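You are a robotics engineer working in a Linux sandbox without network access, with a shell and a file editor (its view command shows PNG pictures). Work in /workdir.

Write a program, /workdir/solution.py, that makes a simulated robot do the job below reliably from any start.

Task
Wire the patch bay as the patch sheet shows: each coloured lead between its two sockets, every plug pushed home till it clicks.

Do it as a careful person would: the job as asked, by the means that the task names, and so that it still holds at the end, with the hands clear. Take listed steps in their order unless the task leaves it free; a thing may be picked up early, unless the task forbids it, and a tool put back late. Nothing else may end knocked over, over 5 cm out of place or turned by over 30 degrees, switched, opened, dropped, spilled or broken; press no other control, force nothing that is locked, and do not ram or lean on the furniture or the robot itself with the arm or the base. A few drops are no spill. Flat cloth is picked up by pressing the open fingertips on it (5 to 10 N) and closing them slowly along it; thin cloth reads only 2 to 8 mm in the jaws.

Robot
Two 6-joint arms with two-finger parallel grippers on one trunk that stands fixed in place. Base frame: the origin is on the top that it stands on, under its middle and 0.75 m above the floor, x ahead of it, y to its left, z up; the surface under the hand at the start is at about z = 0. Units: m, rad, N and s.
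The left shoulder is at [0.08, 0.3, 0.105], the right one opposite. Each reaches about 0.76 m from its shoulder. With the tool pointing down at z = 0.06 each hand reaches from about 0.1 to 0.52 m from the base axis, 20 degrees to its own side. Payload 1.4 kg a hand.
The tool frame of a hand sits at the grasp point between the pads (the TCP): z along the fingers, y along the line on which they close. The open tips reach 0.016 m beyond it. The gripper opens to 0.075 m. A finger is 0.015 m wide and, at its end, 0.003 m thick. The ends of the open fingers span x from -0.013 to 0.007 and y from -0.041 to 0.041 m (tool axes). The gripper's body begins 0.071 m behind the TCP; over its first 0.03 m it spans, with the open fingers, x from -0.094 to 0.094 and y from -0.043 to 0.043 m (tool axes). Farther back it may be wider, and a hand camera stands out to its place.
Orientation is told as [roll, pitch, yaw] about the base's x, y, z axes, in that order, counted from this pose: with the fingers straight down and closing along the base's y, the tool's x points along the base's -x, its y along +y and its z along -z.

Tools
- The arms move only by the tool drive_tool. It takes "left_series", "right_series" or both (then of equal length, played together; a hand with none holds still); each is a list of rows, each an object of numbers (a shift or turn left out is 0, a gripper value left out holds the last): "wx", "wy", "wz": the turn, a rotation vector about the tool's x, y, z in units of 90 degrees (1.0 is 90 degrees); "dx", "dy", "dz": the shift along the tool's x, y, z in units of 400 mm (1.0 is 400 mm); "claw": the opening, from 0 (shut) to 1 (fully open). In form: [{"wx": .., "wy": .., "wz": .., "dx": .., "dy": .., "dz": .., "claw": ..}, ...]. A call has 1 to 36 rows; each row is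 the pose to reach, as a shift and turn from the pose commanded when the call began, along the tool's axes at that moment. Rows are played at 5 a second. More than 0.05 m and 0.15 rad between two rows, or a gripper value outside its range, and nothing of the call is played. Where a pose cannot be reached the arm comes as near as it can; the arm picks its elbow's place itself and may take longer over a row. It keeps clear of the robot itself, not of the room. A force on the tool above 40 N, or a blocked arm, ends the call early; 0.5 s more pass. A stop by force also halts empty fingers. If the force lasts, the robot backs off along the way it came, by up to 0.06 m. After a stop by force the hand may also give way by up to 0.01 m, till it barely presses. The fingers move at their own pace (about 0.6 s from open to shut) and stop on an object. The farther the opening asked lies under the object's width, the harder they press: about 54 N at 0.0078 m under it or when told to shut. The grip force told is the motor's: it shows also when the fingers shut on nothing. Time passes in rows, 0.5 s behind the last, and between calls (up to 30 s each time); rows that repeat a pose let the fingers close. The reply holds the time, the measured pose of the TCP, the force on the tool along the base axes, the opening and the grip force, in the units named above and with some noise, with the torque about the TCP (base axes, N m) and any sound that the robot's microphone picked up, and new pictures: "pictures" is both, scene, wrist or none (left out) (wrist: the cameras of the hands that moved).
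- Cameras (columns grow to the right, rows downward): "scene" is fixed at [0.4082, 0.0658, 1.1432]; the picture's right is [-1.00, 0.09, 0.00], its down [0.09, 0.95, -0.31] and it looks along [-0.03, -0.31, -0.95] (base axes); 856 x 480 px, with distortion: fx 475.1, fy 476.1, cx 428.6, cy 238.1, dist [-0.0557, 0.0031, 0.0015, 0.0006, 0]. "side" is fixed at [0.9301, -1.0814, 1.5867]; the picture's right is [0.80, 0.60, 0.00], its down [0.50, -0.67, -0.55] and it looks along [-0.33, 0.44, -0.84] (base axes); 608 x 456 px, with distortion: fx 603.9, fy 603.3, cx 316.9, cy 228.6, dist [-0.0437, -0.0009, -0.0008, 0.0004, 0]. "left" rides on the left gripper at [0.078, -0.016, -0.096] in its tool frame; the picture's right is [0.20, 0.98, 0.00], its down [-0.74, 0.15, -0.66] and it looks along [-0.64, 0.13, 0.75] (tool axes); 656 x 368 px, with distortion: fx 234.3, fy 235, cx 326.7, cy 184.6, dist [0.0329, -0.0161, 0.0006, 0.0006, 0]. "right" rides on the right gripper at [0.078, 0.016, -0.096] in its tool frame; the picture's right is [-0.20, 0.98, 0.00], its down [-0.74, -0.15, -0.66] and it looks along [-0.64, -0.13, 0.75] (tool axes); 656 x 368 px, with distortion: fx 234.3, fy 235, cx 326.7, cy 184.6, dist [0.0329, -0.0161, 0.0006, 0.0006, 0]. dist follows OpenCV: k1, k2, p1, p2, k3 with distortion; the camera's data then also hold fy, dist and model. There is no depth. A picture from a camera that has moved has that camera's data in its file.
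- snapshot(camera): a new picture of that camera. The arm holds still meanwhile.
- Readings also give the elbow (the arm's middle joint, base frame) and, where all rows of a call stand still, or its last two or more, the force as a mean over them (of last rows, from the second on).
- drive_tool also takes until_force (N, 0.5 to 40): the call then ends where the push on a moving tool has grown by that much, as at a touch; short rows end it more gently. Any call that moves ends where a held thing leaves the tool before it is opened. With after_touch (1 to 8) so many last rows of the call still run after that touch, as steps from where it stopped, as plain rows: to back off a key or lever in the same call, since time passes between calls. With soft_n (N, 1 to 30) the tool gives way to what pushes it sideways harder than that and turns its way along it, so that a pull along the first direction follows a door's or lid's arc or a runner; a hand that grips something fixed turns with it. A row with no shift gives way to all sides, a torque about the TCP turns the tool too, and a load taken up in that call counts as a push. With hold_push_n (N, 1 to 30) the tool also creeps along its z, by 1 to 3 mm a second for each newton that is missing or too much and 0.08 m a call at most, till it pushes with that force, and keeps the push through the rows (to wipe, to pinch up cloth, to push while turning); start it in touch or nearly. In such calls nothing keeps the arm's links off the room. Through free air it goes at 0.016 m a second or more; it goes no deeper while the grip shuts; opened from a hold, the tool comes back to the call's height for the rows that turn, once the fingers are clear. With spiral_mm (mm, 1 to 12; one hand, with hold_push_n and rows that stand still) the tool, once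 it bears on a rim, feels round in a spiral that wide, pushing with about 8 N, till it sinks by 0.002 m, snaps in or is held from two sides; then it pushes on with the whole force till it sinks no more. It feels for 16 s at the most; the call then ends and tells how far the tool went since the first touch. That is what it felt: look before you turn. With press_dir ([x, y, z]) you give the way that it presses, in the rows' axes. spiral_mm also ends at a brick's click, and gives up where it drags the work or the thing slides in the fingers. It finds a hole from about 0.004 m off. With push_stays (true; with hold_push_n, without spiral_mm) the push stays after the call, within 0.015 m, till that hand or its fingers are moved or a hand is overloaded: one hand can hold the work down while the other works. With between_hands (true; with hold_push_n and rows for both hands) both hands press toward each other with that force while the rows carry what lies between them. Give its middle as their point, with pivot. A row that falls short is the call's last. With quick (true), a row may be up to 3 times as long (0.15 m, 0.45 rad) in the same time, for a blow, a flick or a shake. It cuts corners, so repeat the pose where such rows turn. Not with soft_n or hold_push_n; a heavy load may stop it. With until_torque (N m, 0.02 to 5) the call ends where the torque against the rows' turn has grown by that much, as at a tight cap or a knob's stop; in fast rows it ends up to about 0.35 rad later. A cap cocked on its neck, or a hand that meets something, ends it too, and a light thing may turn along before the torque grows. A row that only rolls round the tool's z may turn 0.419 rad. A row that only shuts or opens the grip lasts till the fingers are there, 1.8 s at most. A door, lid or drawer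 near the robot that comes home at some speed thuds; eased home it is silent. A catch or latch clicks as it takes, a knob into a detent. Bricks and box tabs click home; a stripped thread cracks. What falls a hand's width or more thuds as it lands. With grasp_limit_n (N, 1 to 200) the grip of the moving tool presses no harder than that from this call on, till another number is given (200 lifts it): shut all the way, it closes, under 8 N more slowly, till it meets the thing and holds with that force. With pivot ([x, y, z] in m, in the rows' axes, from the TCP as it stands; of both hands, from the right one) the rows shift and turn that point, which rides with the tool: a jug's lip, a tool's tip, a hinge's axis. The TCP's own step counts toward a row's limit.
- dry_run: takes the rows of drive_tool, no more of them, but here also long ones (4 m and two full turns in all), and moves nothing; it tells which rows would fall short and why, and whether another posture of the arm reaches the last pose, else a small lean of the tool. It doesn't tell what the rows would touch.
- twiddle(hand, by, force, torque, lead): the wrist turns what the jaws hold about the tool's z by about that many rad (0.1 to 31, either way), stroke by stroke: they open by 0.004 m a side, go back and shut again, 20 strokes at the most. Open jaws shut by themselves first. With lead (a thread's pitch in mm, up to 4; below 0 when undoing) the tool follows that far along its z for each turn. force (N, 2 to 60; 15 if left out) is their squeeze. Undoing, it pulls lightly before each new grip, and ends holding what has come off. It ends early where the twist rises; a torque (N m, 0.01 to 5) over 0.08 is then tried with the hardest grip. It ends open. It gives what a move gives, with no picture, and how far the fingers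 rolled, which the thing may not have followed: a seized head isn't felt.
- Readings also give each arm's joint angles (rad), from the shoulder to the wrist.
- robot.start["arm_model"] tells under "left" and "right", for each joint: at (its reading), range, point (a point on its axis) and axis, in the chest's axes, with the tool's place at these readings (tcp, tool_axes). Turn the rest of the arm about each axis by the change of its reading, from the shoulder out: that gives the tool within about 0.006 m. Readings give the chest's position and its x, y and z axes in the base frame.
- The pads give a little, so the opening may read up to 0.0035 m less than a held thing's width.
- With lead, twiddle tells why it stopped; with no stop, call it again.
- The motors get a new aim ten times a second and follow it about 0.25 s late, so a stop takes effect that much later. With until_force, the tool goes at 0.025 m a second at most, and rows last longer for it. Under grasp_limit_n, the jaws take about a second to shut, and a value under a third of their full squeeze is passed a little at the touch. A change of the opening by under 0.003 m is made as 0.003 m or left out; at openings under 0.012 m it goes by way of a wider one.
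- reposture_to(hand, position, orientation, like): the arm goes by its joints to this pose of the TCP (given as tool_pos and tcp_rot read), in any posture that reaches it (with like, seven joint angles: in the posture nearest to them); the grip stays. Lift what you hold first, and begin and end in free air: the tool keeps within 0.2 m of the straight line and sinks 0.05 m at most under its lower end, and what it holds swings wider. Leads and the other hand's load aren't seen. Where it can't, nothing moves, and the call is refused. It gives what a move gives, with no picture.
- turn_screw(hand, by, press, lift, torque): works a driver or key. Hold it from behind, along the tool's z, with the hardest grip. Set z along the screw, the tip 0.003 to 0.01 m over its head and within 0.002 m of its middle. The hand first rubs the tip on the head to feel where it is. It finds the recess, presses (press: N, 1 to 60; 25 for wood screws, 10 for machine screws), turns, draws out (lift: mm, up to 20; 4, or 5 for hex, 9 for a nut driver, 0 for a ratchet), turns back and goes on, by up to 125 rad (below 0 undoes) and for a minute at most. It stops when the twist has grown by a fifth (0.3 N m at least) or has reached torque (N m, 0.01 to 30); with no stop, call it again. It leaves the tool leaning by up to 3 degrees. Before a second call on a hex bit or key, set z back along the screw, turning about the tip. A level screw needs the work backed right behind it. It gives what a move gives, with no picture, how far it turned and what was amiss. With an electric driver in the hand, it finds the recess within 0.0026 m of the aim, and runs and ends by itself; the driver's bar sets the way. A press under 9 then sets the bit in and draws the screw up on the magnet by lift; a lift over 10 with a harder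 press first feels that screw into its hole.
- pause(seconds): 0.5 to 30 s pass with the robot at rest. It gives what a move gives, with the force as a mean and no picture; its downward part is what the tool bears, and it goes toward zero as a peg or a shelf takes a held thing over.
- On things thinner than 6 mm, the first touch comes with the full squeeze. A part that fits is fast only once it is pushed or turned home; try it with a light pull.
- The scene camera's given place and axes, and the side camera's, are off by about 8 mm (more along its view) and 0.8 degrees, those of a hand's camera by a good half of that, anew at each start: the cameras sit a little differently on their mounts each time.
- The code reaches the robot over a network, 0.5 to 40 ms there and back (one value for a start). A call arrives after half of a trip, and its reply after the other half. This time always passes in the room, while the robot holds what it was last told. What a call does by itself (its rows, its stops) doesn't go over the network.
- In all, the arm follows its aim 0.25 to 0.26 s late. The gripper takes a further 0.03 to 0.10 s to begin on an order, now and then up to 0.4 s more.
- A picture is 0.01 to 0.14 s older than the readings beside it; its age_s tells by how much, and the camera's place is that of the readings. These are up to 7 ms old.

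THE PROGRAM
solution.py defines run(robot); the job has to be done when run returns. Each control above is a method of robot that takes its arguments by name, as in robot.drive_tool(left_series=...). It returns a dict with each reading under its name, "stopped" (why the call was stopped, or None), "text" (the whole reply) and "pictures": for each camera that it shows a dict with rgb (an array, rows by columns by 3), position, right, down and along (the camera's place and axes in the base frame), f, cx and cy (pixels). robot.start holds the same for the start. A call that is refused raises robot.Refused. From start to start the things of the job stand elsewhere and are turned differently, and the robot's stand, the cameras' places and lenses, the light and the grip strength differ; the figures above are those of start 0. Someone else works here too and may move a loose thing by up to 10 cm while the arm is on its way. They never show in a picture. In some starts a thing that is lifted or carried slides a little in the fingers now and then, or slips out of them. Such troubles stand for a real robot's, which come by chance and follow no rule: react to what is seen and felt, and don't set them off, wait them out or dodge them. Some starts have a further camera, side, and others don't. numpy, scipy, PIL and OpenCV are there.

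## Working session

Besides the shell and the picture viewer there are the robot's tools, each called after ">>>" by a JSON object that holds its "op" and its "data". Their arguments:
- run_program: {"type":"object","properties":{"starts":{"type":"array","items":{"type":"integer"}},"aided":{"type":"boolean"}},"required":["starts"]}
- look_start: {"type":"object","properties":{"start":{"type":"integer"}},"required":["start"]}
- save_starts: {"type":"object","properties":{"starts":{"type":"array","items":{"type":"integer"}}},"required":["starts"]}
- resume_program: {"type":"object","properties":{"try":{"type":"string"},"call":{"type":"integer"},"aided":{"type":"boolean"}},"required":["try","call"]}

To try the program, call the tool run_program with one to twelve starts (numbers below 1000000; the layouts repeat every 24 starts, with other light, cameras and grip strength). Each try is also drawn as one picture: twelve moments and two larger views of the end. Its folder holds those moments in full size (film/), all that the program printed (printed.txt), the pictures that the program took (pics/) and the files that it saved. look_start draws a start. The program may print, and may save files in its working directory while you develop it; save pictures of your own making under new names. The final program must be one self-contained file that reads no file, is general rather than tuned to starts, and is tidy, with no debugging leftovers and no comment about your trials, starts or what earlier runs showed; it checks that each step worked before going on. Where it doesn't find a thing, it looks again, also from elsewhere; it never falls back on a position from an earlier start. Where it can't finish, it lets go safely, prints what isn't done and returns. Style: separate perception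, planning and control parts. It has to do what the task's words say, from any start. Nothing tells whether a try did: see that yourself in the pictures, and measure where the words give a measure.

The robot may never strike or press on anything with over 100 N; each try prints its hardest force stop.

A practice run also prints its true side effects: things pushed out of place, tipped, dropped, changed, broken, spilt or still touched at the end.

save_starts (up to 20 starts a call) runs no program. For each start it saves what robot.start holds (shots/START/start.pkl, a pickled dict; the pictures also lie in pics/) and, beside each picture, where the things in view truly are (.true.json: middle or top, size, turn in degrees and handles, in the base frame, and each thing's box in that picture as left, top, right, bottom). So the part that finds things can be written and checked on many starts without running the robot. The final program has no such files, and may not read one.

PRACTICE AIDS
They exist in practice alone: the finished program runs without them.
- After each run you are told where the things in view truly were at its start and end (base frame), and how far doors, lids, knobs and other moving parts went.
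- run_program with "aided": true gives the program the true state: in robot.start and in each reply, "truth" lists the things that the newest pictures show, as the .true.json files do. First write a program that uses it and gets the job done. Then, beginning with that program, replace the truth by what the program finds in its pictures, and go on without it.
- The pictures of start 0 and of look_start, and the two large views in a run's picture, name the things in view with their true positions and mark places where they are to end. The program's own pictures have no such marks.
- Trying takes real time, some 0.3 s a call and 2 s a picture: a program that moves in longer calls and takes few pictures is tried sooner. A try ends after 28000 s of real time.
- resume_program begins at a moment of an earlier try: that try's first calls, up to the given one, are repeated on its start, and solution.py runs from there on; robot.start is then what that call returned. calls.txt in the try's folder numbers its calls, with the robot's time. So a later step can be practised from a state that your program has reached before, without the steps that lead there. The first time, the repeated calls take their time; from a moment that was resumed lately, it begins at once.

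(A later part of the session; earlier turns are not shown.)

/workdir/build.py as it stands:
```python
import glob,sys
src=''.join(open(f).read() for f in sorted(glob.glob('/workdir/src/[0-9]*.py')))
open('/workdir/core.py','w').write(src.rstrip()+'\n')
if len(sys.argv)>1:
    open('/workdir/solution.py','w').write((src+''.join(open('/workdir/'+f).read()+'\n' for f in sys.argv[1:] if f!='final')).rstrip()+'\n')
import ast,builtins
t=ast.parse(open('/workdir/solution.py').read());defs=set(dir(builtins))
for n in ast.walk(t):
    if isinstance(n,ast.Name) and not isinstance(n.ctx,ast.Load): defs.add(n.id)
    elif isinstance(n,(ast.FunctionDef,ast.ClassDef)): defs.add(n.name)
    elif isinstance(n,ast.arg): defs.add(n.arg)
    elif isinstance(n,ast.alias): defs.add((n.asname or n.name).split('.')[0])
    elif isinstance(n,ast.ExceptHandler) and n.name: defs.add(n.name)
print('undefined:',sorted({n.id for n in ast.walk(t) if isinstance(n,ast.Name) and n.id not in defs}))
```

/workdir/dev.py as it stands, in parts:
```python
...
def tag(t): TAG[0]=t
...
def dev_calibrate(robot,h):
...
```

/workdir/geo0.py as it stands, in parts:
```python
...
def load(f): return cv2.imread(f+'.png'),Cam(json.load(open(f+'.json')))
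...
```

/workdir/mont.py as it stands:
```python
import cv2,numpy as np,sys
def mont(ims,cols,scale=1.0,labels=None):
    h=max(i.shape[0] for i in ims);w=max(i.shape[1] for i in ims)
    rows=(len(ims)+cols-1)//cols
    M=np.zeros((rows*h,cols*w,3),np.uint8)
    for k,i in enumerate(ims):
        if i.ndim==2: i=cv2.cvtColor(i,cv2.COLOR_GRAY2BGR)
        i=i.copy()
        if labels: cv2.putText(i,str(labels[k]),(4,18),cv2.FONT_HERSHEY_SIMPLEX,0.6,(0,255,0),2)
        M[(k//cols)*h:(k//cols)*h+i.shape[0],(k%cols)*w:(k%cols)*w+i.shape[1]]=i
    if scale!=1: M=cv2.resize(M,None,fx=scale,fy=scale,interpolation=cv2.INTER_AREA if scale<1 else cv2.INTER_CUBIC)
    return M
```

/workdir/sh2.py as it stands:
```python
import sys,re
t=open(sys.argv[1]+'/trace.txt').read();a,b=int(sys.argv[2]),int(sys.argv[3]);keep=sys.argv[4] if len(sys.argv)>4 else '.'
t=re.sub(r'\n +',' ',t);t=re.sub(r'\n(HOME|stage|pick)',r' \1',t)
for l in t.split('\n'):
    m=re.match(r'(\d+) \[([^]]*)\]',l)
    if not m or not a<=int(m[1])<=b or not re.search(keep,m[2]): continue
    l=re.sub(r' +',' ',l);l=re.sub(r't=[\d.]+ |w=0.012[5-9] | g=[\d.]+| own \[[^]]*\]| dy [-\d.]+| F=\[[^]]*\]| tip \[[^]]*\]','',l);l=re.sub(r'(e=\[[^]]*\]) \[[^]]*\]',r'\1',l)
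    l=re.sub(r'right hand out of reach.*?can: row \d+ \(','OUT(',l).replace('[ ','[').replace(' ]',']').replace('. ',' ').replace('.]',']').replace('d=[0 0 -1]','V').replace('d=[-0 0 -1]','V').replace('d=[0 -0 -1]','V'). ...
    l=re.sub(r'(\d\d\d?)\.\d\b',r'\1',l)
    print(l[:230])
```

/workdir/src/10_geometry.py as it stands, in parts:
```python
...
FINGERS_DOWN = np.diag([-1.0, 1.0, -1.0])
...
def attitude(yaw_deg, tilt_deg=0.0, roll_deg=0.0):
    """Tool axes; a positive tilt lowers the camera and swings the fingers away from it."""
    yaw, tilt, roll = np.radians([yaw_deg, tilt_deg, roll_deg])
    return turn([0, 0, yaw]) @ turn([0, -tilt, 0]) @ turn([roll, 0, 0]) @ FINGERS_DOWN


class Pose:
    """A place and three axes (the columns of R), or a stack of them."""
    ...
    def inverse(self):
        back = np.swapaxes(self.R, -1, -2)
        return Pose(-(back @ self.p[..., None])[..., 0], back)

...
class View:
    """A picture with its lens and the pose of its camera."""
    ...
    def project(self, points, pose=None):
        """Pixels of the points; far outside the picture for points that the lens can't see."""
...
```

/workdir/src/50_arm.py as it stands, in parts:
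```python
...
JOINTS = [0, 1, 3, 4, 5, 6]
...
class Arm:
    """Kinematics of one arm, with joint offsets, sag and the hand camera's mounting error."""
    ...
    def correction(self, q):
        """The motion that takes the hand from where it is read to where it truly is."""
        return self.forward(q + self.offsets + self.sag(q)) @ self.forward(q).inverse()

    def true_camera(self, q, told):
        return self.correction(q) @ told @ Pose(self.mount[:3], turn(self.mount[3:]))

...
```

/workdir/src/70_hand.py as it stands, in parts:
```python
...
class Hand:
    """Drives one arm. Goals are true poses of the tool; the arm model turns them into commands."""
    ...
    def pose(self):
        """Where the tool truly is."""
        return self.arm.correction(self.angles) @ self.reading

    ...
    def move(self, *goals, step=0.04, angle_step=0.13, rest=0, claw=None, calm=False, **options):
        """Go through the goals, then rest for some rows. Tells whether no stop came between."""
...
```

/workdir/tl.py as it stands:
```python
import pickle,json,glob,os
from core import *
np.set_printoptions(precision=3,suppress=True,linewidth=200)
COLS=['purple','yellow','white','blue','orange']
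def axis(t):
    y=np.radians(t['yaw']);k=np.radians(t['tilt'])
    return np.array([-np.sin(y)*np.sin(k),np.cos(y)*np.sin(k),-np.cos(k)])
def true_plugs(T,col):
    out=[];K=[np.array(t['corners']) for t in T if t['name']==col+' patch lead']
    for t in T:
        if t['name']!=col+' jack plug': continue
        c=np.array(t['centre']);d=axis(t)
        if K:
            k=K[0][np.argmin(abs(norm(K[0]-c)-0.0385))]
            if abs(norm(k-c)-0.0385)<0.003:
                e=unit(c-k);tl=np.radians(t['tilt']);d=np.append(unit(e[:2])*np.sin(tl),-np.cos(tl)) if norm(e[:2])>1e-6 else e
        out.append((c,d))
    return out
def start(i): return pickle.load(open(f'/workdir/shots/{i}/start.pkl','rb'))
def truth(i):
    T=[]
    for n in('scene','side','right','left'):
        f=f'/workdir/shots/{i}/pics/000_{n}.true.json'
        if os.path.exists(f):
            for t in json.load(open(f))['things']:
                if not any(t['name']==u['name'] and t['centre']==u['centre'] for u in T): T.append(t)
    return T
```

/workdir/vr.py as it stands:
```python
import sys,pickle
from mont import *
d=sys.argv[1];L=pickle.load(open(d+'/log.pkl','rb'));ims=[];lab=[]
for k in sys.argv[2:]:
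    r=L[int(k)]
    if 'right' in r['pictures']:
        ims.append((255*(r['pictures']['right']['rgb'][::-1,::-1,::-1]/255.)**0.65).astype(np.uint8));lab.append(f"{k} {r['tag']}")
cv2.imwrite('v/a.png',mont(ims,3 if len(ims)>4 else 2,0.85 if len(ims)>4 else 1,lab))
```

```bash
cd /workdir; python3 sh2.py runs/013_start0 0 200 'peck|push'; echo; python3 sh2.py runs/017_start0 0 200 'plain|tilt|soft' | head -30; echo; python3 sh2.py runs/018_start0 0 200 'home|grip' | head -24; cat e13.py | head -40
```

```text
18 [peck] p=[299 -227 90] [0 57 -0] e=[-0.5 1 5.5] g=53 th58 | c=[310 -226 81] d=[-0.02 -0 -1] | c=[308 -181 74] d=[-0.03 -0 -1]
19 [push6] p=[297 -227 81] [0.4 56 -0.1] e=[27 12 32] g=53 th56 | c=[309 -226 73] V | c=[308 -182 74] d=[-0.03 -0 -1]
20 [push11] p=[296 -228 77] [0 56 0.1] e=[26 11 29] g=53 OUT(row 3: the arm would meet the robot's body; short by 0.004 m and 0.017 rad) th57 | c=[309 -226 71] d=[-0.02 0 -1] | c=[308 -182 74] d=[-0.03 -0 -1]
21 [push15] p=[296 -228 76] [0 56 0.1] e=[26 11 28] g=53 OUT(row 1: the arm would meet the robot's body; short by 0.011 m and 0.035 rad) th57 | c=[309 -226 70] d=[-0.02 0 -1] | c=[308 -181 74] d=[-0.03 -0 -1]
22 [push18] p=[296 -228 76] [0 56 0.1] e=[27 11 28] g=54 OUT(row 1: the arm would meet the robot's body; short by 0.01 m and 0.035 rad) th57 | c=[309 -226 70] d=[-0.02 0 -1] | c=[308 -181 74] d=[-0.03 -0 -1]
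23 [push21] p=[296 -228 76] [0 56 0.1] e=[27 12 28] g=54 OUT(row 1: the arm would meet the robot's body; short by 0.011 m and 0.035 rad) th57 | c=[309 -226 70] d=[-0.02 0 -1] | c=[308 -181 74] d=[-0.03 -0 -1]
24 [push24] p=[296 -228 76] [0 56 0.1] e=[27 12 28] g=53 OUT(row 1: the arm would meet the robot's body; short by 0.011 m and 0.035 rad) th57 | c=[309 -226 70] d=[-0.02 0 -1] | c=[308 -181 74] d=[-0.03 -0 -1]
25 [push27] p=[296 -228 76] [0 56 0.1] e=[27 12 28] g=53 OUT(row 1: the arm would meet the robot's body; short by 0.011 m and 0.035 rad) th57 | c=[309 -226 70] d=[-0.02 0 -1] | c=[308 -181 74] d=[-0.03 -0 -1]

22 [plain8] p=[300 -218 76] [-35 55 0.8] e=[21 1.9 21] g=53 [0.309, -0.226, 0.066] 1 T [-0.1, -0.13, 0.02]
23 [plain12] p=[300 -220 73] [-35 55 0.8] e=[34 1.9 37] g=53 [0.309, -0.226, 0.064] 1 T [-0.12, -0.08, 0.01]
24 [plain16] p=[299 -219 66] [-34 55 0.2] e=[46 4.7 43] g=54 [0.309, -0.226, 0.056] 1 T [-0.31, -0.28, 0.01]
25 [plain20] p=[297 -220 59] [-33 55 -0.8] e=[59 6.2 53] g=53 heard: snap [0.309, -0.226, 0.054] 1 T [-0.25, -0.13, 0.04]
34 [tilt+38] p=[299 -216 81] [-34 58 0.2] e=[20 1.4 26] g=53 [0.308, -0.225, 0.072] 2 T [-0.02, -0.02, 0.01]
35 [tilt+312] p=[298 -217 76] [-34 58 0.1] e=[31 2.1 36] g=54 [0.308, -0.225, 0.067] 3 T [-0.14, 0.0, -0.01]
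36 [tilt+316] p=[297 -217 74] [-33 58 -1.3] e=[44 3.4 49] g=53 [0.308, -0.225, 0.066] 3 T [-0.1, 0.12, 0.01]
37 [tilt+320] p=[296 -219 70] [-32 58 -2.7] e=[56 3.5 58] g=54 [0.308, -0.225, 0.066] 3 T [-0.08, 0.08, 0.01]
38 [tilt+324] p=[296 -220 70] [-31 58 -3.6] e=[70 4.2 69] g=54 [0.308, -0.225, 0.066] 3 T [-0.08, -0.03, -0.02]
46 [tilt-38] p=[307 -221 94] [-36 56 1.8] e=[22 1.6 29] g=54 [0.315, -0.227, 0.084] 2 T [-0.09, -0.09, -0.05]
47 [tilt-312] p=[306 -220 92] [-35 56 1] e=[34 3.2 40] g=54 [0.315, -0.227, 0.084] 1 T [-0.04, -0.06, -0.01]
48 [tilt-316] p=[305 -222 90] [-35 55 0.4] e=[47 4 50] g=54 [0.315, -0.227, 0.084] 2 T [-0.07, -0.08, 0.02]
49 [tilt-320] p=[303 -222 88] [-34 55 -0.1] e=[59 5.6 60] g=54 [0.314, -0.227, 0.084] 2 T [-0.06, -0.12, -0.03]
50 [tilt-324] p=[302 -223 87] [-34 55 -0.4] e=[74 7.5 70] g=53 [0.315, -0.227, 0.084] 2 T [-0.1, -0.15, -0.02]
57 [soft+38] p=[302 -219 92] [-36 61 1.8] e=[19 0.8 29] g=23 [0.311, -0.227, 0.083] 5 T [-0.01, -0.08, 0.03]
58 [soft+312] p=[301 -219 91] [-36 61 1.7] e=[31 0.9 42] g=23 [0.311, -0.227, 0.083] 5 T [-0.11, -0.13, -0.01]
59 [soft+316] p=[301 -220 89] [-35 61 -0.1] e=[43 1.1 52] g=23 [0.311, -0.227, 0.083] 5 T [-0.2, -0.32, -0.04]
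60 [soft+320] p=[299 -221 86] [-33 61 -1.1] e=[55 1.9 63] g=23 [0.311, -0.227, 0.083] 5 T [-0.1, -0.23, 0.0]
61 [soft+324] p=[299 -222 86] [-33 61 -1.9] e=[69 3.1 74] g=23 [0.311, -0.227, 0.083] 5 T [-0.19, -0.28, -0.01]
68 [soft-38] p=[307 -221 93] [-36 56 1.8] e=[22 2.5 28] g=23 [0.315, -0.228, 0.084] 2 T [-0.02, -0.01, -0.02]
69 [soft-312] p=[307 -222 92] [-35 56 1] e=[35 2.9 41] g=23 [0.315, -0.228, 0.084] 2 T [-0.02, -0.05, 0.0]
70 [soft-316] p=[305 -222 90] [-35 56 0.4] e=[47 3.9 50] g=23 [0.315, -0.228, 0.084] 2 T [-0.14, -0.11, 0.03]
71 [soft-320] p=[303 -223 88] [-34 55 -0.4] e=[60 5.4 60] g=23 [0.315, -0.228, 0.084] 2 T [-0.05, -0.19, -0.01]
72 [soft-324] p=[303 -223 87] [-34 55 -0.8] e=[75 7.9 70] g=23 [0.315, -0.228, 0.084] 2 T [-0.15, -0.25, 0.02]

12 [grip] p=[378 -589 24] [20 -14 0.1] e=[-2.1 0 10] g=53 th76 | c=[369 -589 7] d=[-0.95 -0.32 0.02] | c=[386 -638 7] d=[-0.94 -0.35 -0]
16 [grip] p=[312 -588 22] [35 -34 -0.5] e=[-0.4 0.1 7.7] g=53 th54 | c=[308 -587 7] d=[-0.82 -0.58 -0.03] | c=[381 -656 7] d=[-0.51 -0.86 -0]
30 [grip] p=[300 -184 72] [-0 30 0.5] e=[-0.9 0.9 -0.9] g=53 th31 | c=[309 -183 66] d=[-0.02 0 -1] | c=[257 -208 55] d=[-0.93 0.16 -0.33]
31 [home12] p=[298 -185 69] [0.2 29 0.3] e=[38 17 30] g=54 th30 | c=[309 -183 65] d=[-0.02 0 -1] | c=[258 -208 54] d=[-0.93 0.16 -0.33]
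32 [home16] p=[297 -185 63] [0.4 28 -0.1] e=[50 23 33] g=53 th29 | c=[310 -183 58] V | c=[258 -209 54] d=[-0.93 0.19 -0.31]
33 [home18] p=[296 -185 58] [0.1 29 0] e=[57 26 38] g=54 th29 | c=[309 -183 57] d=[0.01 0.02 -1] | c=[258 -209 54] d=[-0.93 0.19 -0.31]
34 [home21] p=[294 -186 56] [0.1 29 -0.2] e=[67 30 45] g=54 th29 | c=[309 -183 57] V | c=[257 -209 54] d=[-0.93 0.19 -0.33]
38 [grip] p=[298 -182 63] [0 29 -0] e=[-0.9 0.2 0.5] g=53 th31 | c=[309 -182 57] d=[-0.02 0 -1] | c=[256 -209 55] d=[-0.92 0.18 -0.34]
39 [home12] p=[297 -184 62] [0.1 29 -0.1] e=[38 16 30] g=53 th29 | c=[309 -182 57] V | c=[256 -209 55] d=[-0.92 0.18 -0.34]
40 [home16] p=[295 -184 60] [0.3 28 -0.5] e=[50 22 37] g=53 th29 | c=[309 -182 57] V | c=[256 -209 55] d=[-0.92 0.18 -0.34]
41 [home18] p=[294 -185 58] [0.1 30 -0.9] e=[56 24 41] g=53 th30 | c=[309 -182 57] d=[0.01 0.02 -1] | c=[256 -209 55] d=[-0.91 0.19 -0.36]
42 [home21] p=[293 -186 56] [0.7 29 -1.5] e=[66 28 45] g=54 th29 | c=[309 -182 57] d=[0.01 0.02 -1] | c=[256 -209 55] d=[-0.91 0.19 -0.36]
46 [grip] p=[299 -185 63] [-0.3 30 0.9] e=[1.1 3.4 0.2] g=54 th30 | c=[309 -183 57] d=[0.01 0.02 -1] | c=[256 -209 55] d=[-0.91 0.19 -0.36]
47 [home12] p=[297 -185 62] [0.1 29 0.9] e=[38 17 31] g=54 th31 | c=[309 -183 56] d=[-0.02 0 -1] | c=[256 -209 55] d=[-0.91 0.19 -0.36]
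48 [home16] p=[296 -186 59] [0.4 29 0.6] e=[51 23 37] g=54 th29 | c=[309 -183 56] V | c=[256 -209 55] d=[-0.91 0.19 -0.36]
49 [home18] p=[295 -186 58] [0.4 30 -0.1] e=[58 26 42] g=53 th30 | c=[309 -183 57] d=[0.01 0.02 -1] | c=[256 -209 55] d=[-0.91 0.19 -0.37]
50 [home21] p=[294 -187 56] [0.2 29 0] e=[67 30 46] g=53 th30 | c=[309 -183 56] V | c=[256 -209 55] d=[-0.9 0.21 -0.37]
57 [grip] p=[254 -214 64] [-10 44 0] e=[0.4 -1.7 0.7] g=53 th111 | c=[252 -213 55] d=[-0.9 0.16 -0.41] | c=[309 -183 56] V
PADP=np.array([-0.004,0,0.012])
def dirof(th): return np.array([np.sin(th),0,np.cos(th)])
def held(h,col):
    c,d=tp(h,col)[0];P=h.pose;do=P.R.T@d;th=np.arctan2(do[0],do[2]);return P.to_own(c),th
def steepest(h,point,at,yaw,lo=-35):
    ts=np.arange(lo,40,1.);G=Pose.stack([Pose.placing(point,at,attitude(yaw,t)) for t in ts]);ok=h.arm.reaches(G,0.05)
    return ts[ok][0] if ok.any() else 30
def pick(h,col,c,d,stage=None):
    g=c-0.012*d;yaw=np.degrees(np.arctan2(-d[1],-d[0]))
    way=[Pose.placing(PADP,g+[0,0,z],attitude(yaw,steepest(h,PADP,g+[0,0,z],yaw))) for z in (0.10,0.06,0.03,0.015)]
    say('pick yaw',yaw,[ypr(w.R)[1] for w in way])
    P=h.pose;rad=np.degrees(np.arctan2(g[1]+0.3,g[0]-0.06))
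    tag(col+' over');h.move(Pose([P.p[0]+0.02,P.p[1],0.25],attitude(ypr(P.R)[0],35)),Pose([max(g[0],0.3),g[1],0.25],attitude(rad/2,35)),claw=0.45,pictures='both')
    h.move(*way[:2],pictures='wrist')
    h.move(*way[2:],step=0.02,rest=1,pictures='wrist');tp(h,col)
    tag('down');h.move(way[-1].shifted([0,0,-0.03]),step=0.003,until_force=3)
    tag('grip');h.move(h.aim.shifted([0,0,0.001]),claw=0,rest=4,pictures='wrist');c,th=held(h,col)
    if stage:
        x,y,yaw=stage;t=ypr(h.pose.R)[1];z=h.pose.to_world(PADP)[2];at=np.array([x,y,z+0.002])
        tag('drag');h.move(h.aim.shifted([0,0,0.006]),Pose.placing(PADP,at+[0,0,0.004],attitude(yaw,t)),Pose.placing(PADP,at,attitude(yaw,t)),step=0.015,angle_step=0.08,pictures='both');tp(h,col)
        h.move(claw=0.25,rest=1)
        tag('tilt');h.move(Pose.placing(PADP,at+[0,0,0.006],attitude(yaw,-34)),pictures='wrist');tp(h,col)
        tag('down');h.move(h.aim.shifted([0,0,-0.02]),step=0.003,until_force=3)
        tag('grip');h.move(h.aim.shifted([0,0,0.001]),claw=0,rest=3,pictures='wrist');c,th=held(h,col)
    return c,th
def raise_up(h,col,c,th,at,yaw):
    tip=c+0.0385*dirof(th);y0,t0,_=ypr(h.pose.R);p0=h.pose.to_world(tip);T=np.degrees(th)
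    tag('raise');h.move(*[Pose.placing(tip,p0+(at-p0)*k+[0,0,0.008],attitude(y0+(yaw-y0)*k,t0+(T-t0)*k)) for k in (0.1,0.3,0.5,0.75,1)],step=0.02,angle_step=0.1,pictures='both');tp(h,col)
def seat(h,col,s,yaw,c,th):
    tip=c+0.0385*dirof(th);R=attitude(yaw,np.degrees(th))
    tag('hover');h.move(Pose.placing(tip,s+[0,0,0.009],R),step=0.015,rest=1,pictures='both');cc,d=tp(h,col)[0]
    for k in range(3):
        t=cc+0.0385*d;e=s-t;e[2]=0
        tag('align');h.move(h.aim.shifted(e+[0,0,s[2]+0.004-t[2]]),step=0.004,rest=1,pictures='wrist');cc,d=tp(h,col)[0]
        if norm((cc+0.0385*d-s)[:2])<0.0011: break
    top=h.aim;z0=h.pose.to_world(tip)[2]
    tag('peck');h.move(h.arm.braced(top.shifted([0,0,-0.008]),tip,-1.5*UP),step=0.005,rest=1,pictures='wrist');cc,d=tp(h,col)[0]
    for F in (3,5):
        dz=h.pose.to_world(tip)[2]-z0
        tag(f'push{F}');h.move(h.arm.braced(top.shifted([0,0,dz-0.005]),tip,-F*UP),step=0.01,rest=1,pictures='wrist');cc,d=tp(h,col)[0]
```

```bash
cd /workdir; python3 - <<'E'
import pickle,numpy as np,cv2
from mont import *
for d in ('023_start0','023_start24'):
    L=pickle.load(open(f'runs/{d}/log.pkl','rb'))
    print(d,' '.join(f"{i}:{r['tag']}" for i,r in enumerate(L) if 'right' in r['pictures']))
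E
python3 vr.py runs/023_start0 25 32 36 69
```

```text
023_start0 0:start 2:cal 3:cal 4:cal 5:cal 6:cal 8:purple over 9:purple over 10:purple over 12:grip 13:drag 15:tilt 16:grip 17:raise 18:lift 19:carry 20:lower 21:hover 22:align 23:align 24:peck 25:push2 26:push3 28:relax 29:back 30:near 31:near 32:grip 34:hover 35:align 36:align 37:peck 38:push2 39:push3 41:relax 42:out 43:come 44:steep 45:steep 46:boot 47:home6 48:home14 49:home19 51:relax 52:out 54:white over 55:white over 56:white over 58:grip 59:raise 60:lift 61:carry 62:lower 63:hover 64:align 65:align 66:peck 67:push2 68:push3 70:relax 71:back 72:near 73:near 74:grip 76:hover 77:align 78:align 79:peck 80:push2 81:push3 83:relax 84:out 85:come 86:steep 87:steep 88:boot 89:home6 90:home14 91:home19 92:home24 94:relax 95:out 96:transfer 97:near 98:near 99:grip 100:pull 101:hover 102:align 103:peck 104:push2 105:push3 107:relax 108:steep 109:steep 110:boot 111:home6 112:home14 113:home19 115:relax 116:out 117:transfer 118:near 119:near 120:near 121:grip
023_start24 0:start 2:cal 3:cal 4:cal 5:cal 6:cal 8:blue over 9:blue over 10:blue over 12:grip 13:drag 15:tilt 16:grip 17:raise 18:lift 19:carry 20:lower 21:hover 22:align 23:peck 24:push2 25:push3 27:relax 28:back 29:near 30:near 31:grip 33:hover 34:align 35:peck 36:push2 37:push3 39:relax 40:out 41:come 42:steep 43:steep 44:boot 45:home6 46:home14 47:home19 48:home24 50:relax 51:out 52:yellow over 53:yellow over 54:yellow over 56:grip 57:drag 59:tilt 60:grip 61:raise 62:lift 63:carry 64:lower 65:hover 66:align 67:align 68:align 69:peck 70:push2 71:push3 73:relax 74:back 75:near 76:near 77:near 78:grip
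```

View /workdir/v/a.png

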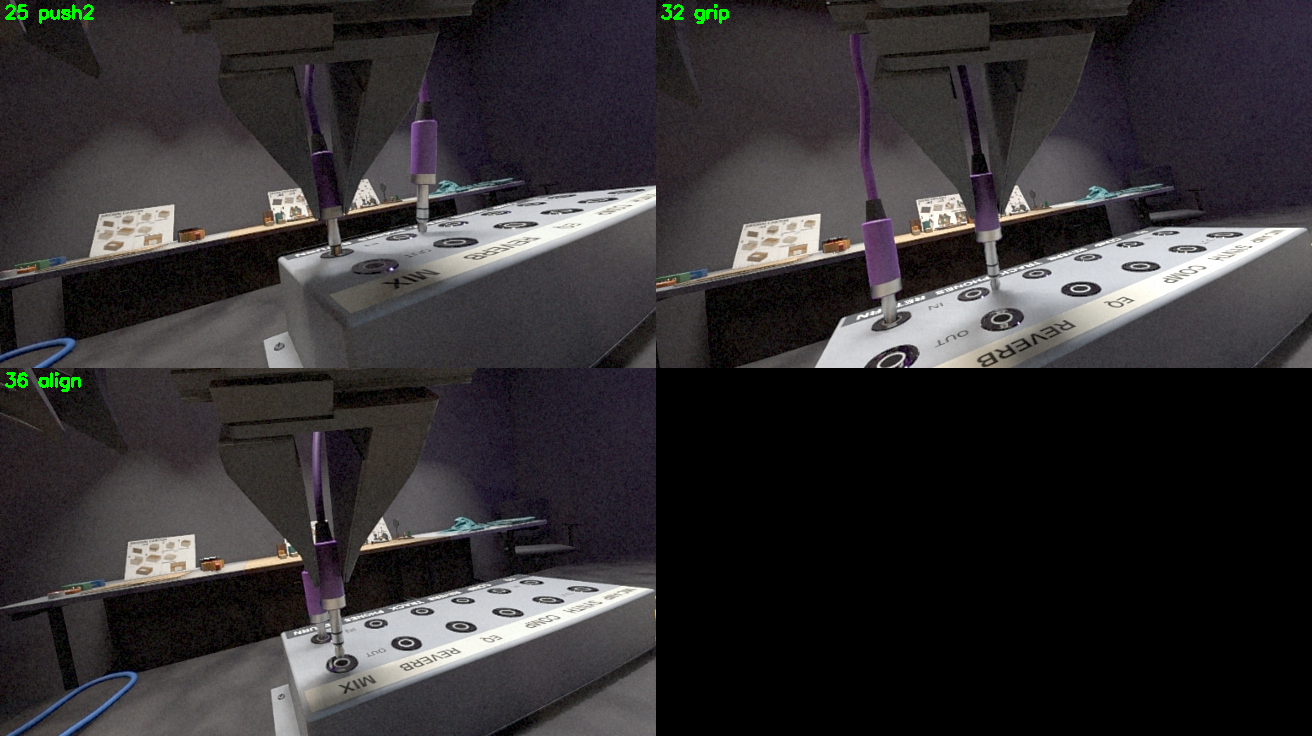

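```bash
cd /workdir; cat > zp.py <<'E'
import sys,pickle
from tl import *
from mont import mont
def load(d):
    L=pickle.load(open(f'/workdir/runs/{d}/log.pkl','rb'));return L
def wview(L,k):
    r=L[k];arm=Arm(L[0],'right');arm.offsets,arm.mount=r['cal'];v=View(r['pictures']['right']);v.told=v.pose;v.angles=np.array(r['right_joint angles'])[JOINTS]
    v.pose=arm.true_camera(v.angles,v.told);v.tool=arm.correction(v.angles)@Pose(r['right_tool_pos'],Rotation.from_euler('xyz',r['right_tcp_rot']).as_matrix()@FINGERS_DOWN);return v
if __name__=='__main__':
    ims=[];lab=[]
    for d,ks,col in (('023_start0',(19,23,30,46),'purple'),('023_start0',(61,65,72,75-1),'white'),('023_start24',(22,29),'blue'),('023_start24',(68,75),'yellow')):
        L=load(d)
        for k in ks:
            v=wview(L,k);c=v.project(v.tool.p+[0,0,-0.018]).round().astype(int)
            im=cv2.getRectSubPix(v.rgb,(130,170),(float(c[0]),float(c[1])))[::-1,::-1,::-1]
            ims.append(cv2.resize((255*(im/255.)**0.7).astype(np.uint8),None,fx=2.3,fy=2.3,interpolation=cv2.INTER_CUBIC));lab.append(f"{k} {L[k]['tag']}")
    cv2.imwrite('v/a.png',mont(ims,6,1,lab))
E
python3 zp.py
```

```text
(no output)
```

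View /workdir/v/a.png

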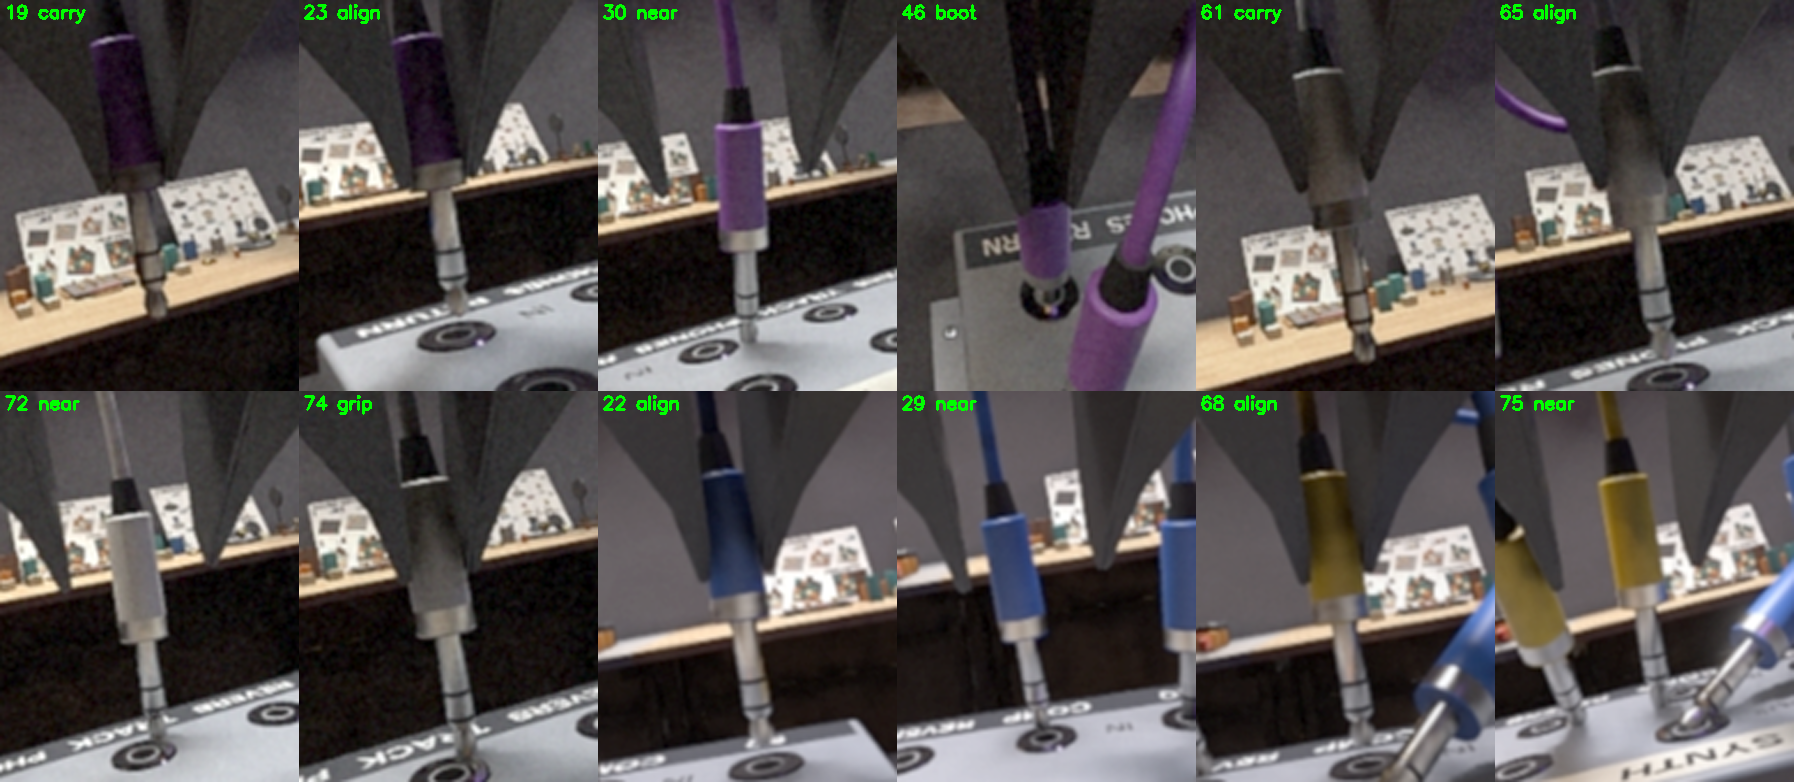

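```bash
cd /workdir; python3 - <<'E'
from tl import *
from mont import mont
ims=[];lab=[]
for i in (1,2,3,5,7,8,10,11,12,15,17,20):
    s=start(i);v=View(s['pictures']['scene']);c=v.project(np.array([0.11,-0.57,0.10]))
    im=cv2.getRectSubPix(v.rgb,(150,170),(float(c[0]),float(c[1])))[...,::-1]
    ims.append(cv2.resize(im,None,fx=2,fy=2,interpolation=cv2.INTER_CUBIC));lab.append(f"{i} {v.pose.p.round(1)}")
cv2.imwrite('v/a.png',mont(ims,6,1,lab))
for i in (0,4,6,8,9,13,14,17):
    print(i,[ {k:t[k] for k in ('centre','size','yaw')} for t in truth(i) if 'sheet' in t['name']])
E
```

```text
0 [{'centre': [0.11, -0.58, 0.107], 'size': [0.34, 0.153, 0.213], 'yaw': 89.0}]
4 [{'centre': [0.096, -0.593, 0.107], 'size': [0.34, 0.153, 0.213], 'yaw': 95.0}]
6 [{'centre': [0.047, -0.565, 0.107], 'size': [0.34, 0.153, 0.213], 'yaw': 89.0}]
8 [{'centre': [0.102, -0.546, 0.107], 'size': [0.34, 0.153, 0.213], 'yaw': 89.0}]
9 [{'centre': [0.075, -0.59, 0.107], 'size': [0.34, 0.153, 0.213], 'yaw': 75.0}]
13 [{'centre': [0.08, -0.577, 0.107], 'size': [0.34, 0.153, 0.213], 'yaw': 99.0}]
14 [{'centre': [0.027, -0.557, 0.107], 'size': [0.34, 0.153, 0.213], 'yaw': 118.0}]
17 [{'centre': [0.094, -0.56, 0.107], 'size': [0.34, 0.153, 0.213], 'yaw': 86.0}]
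```

View /workdir/v/a.png

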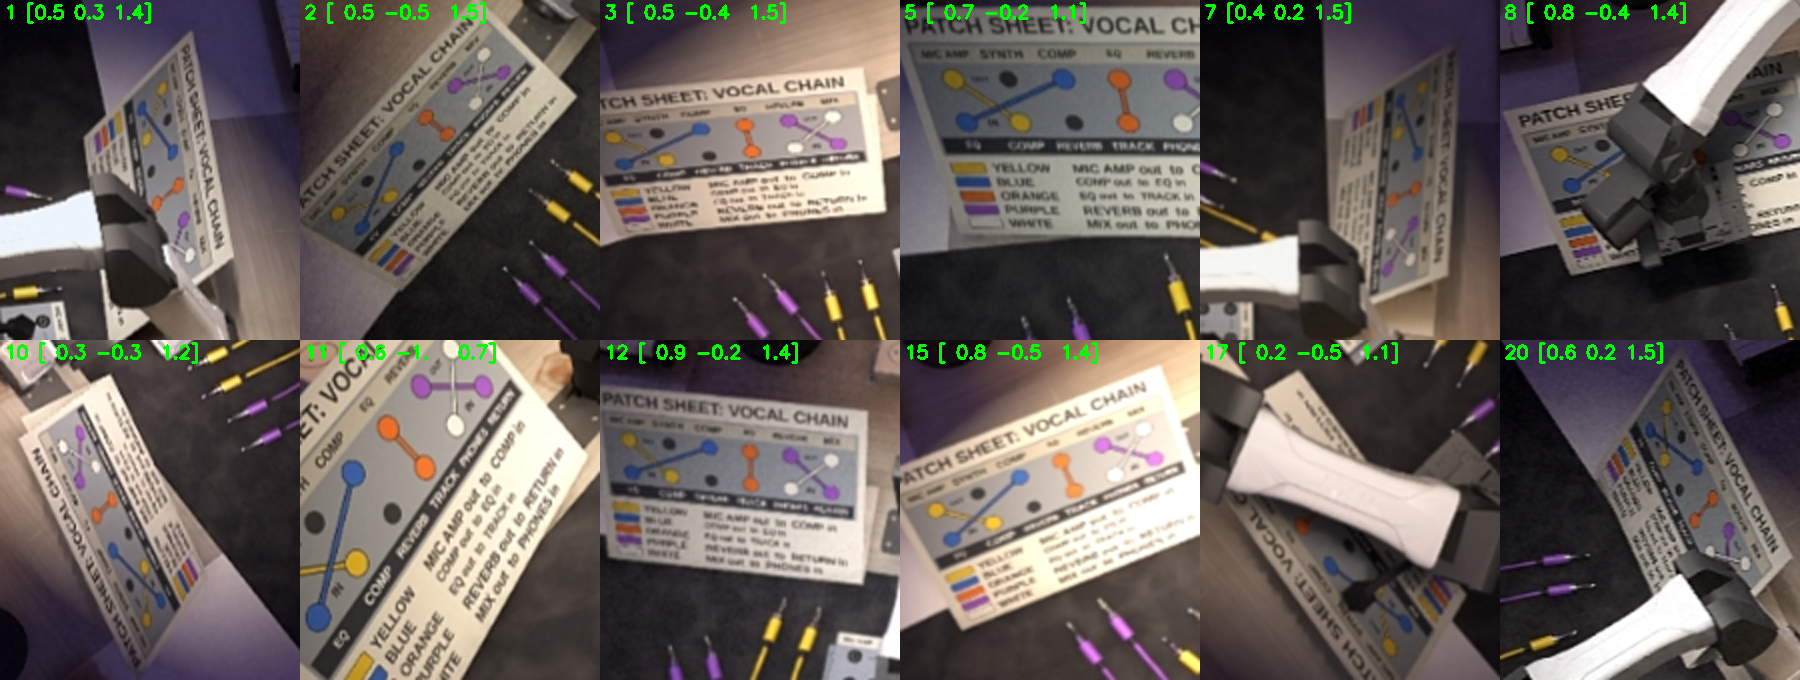

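```bash
cd /workdir; python3 - <<'E'
from tl import *
for i in range(24):
    s=start(i);print(i,np.round(s['left_tool_pos'],2),np.round(s['right_tool_pos'],2),np.round(s['right_tcp_rot'],1),end=' | ')
arm=Arm(start(0),'right')
print()
for p,y,t in (((0.36,-0.44,0.15),-115,10),((0.34,-0.44,0.15),-100,15),((0.30,-0.46,0.15),-60,10),((0.30,-0.12,0.15),60,10),((0.30,0.02,0.15),55,20),((0.32,-0.52,0.15),0,5),((0.30,-0.02,0.15),0,10)):
    print(p,y,t,arm.inverse(Pose(p,attitude(y,t)),0.05))
print(np.degrees(arm.low),np.degrees(arm.high))
E
cat > e20.py <<'E'
def main(robot):
    h=Hand(robot,'right');bay=dev_calibrate(robot,h);tag('look')
    for p,y,t,pic in (((0.30,-0.12,0.15),60,10,'both'),((0.30,0.02,0.15),55,20,'both'),((0.30,-0.02,0.15),0,10,'wrist'),((0.32,-0.52,0.15),0,5,'wrist'),((0.30,-0.46,0.15),-60,10,'wrist'),((0.36,-0.44,0.15),-115,15,'wrist'),((0.36,-0.52,0.17),-130,35,'wrist')):
        h.move(Pose(p,attitude(y,t)),rest=1,pictures=pic)
    tag('low')
    for p,y,t in (((0.28,-0.27,0.135),-20,55),((0.30,-0.20,0.11),-50,55),((0.30,-0.36,0.11),-20,55),((0.30,-0.27,0.11),45,55)):
        h.move(Pose(p,attitude(y,t)),rest=1,pictures='wrist',claw=0)
E
python3 build.py dev.py e20.py
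```

```text
0 [0.4  0.3  0.11] [ 0.19 -0.63  0.12] [-0.  0. -0.] | 1 [0.4  0.3  0.12] [ 0.4  -0.3   0.12] [0. 0. 0.] | 2 [0.4  0.3  0.11] [ 0.4  -0.3   0.12] [ 0.  0. -0.] | 3 [0.4  0.3  0.11] [ 0.39 -0.3   0.12] [0. 0. 0.] | 4 [0.4  0.3  0.11] [ 0.19 -0.63  0.12] [-0.  0. -0.] | 5 [0.4  0.3  0.12] [ 0.4  -0.3   0.12] [ 0.  0. -0.] | 6 [0.4  0.3  0.13] [ 0.19 -0.63  0.12] [-0.  0. -0.] | 7 [0.4  0.3  0.12] [ 0.39 -0.3   0.13] [0. 0. 0.] | 8 [0.4  0.3  0.11] [ 0.17 -0.54  0.12] [-0.  0. -0.] | 9 [0.4  0.3  0.11] [ 0.19 -0.63  0.12] [-0. -0. -0.] | 10 [0.4  0.3  0.11] [ 0.4  -0.3   0.12] [0. 0. 0.] | 11 [0.4  0.3  0.12] [ 0.4  -0.3   0.11] [ 0.  0. -0.] | 12 [0.4  0.3  0.11] [ 0.4  -0.3   0.12] [ 0.  0. -0.] | 13 [0.39 0.3  0.12] [ 0.19 -0.63  0.12] [-0. -0. -0.] | 14 [0.4  0.3  0.12] [ 0.16 -0.54  0.13] [-0.  0. -0.] | 15 [0.39 0.3  0.11] [ 0.4  -0.3   0.12] [0. 0. 0.] | 16 [0.4  0.3  0.11] [ 0.4  -0.3   0.12] [0. 0. 0.] | 17 [0.4  0.3  0.11] [ 0.19 -0.63  0.12] [-0.  0. -0.] | 18 [0.4  0.3  0.11] [ 0.4  -0.3   0.12] [0. 0. 0.] | 19 [0.4  0.3  0.11] [ 0.4  -0.3   0.12] [ 0.  0. -0.] | 20 [0.4  0.3  0.11] [ 0.4  -0.3   0.12] [0. 0. 0.] | 21 [0.4  0.3  0.12] [ 0.39 -0.22  0.12] [0. 0. 0.] | 22 [0.4  0.3  0.11] [ 0.4  -0.3   0.12] [ 0.  0. -0.] | 23 [0.39 0.3  0.11] [ 0.4  -0.3   0.12] [0. 0. 0.] | 
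(0.36, -0.44, 0.15) -115 10 (array([-0.48 ,  0.233,  1.445,  1.456,  1.745,  1.527]), np.float64(7.384897825294041e-07))
(0.34, -0.44, 0.15) -100 15 (array([-0.462,  0.14 ,  1.554,  1.371,  1.822,  1.274]), np.float64(7.973037464767113e-07))
(0.3, -0.46, 0.15) -60 10 (array([-0.609,  0.072,  1.635,  1.276,  1.645,  0.433]), np.float64(6.312159619420924e-07))
(0.3, -0.12, 0.15) 60 10 (array([ 0.662,  0.117,  1.586,  1.277,  1.506, -0.38 ]), np.float64(6.096491866205183e-07))
(0.3, 0.02, 0.15) 55 20 (array([ 0.926,  0.348,  1.314,  1.131,  1.559, -0.032]), np.float64(5.579230128906671e-06))
(0.32, -0.52, 0.15) 0 5 (array([-0.65 ,  0.345,  1.308,  1.42 ,  1.518, -0.648]), np.float64(4.943957245737112e-07))
(0.3, -0.02, 0.15) 0 10 (array([0.833, 0.396, 1.23 , 1.397, 1.7  , 0.826]), np.float64(2.0900730228882287e-06))
[-148.  -88.    2.  -88.    2. -118.] [173. 118. 175.  88. 178. 118.]
undefined: []
```

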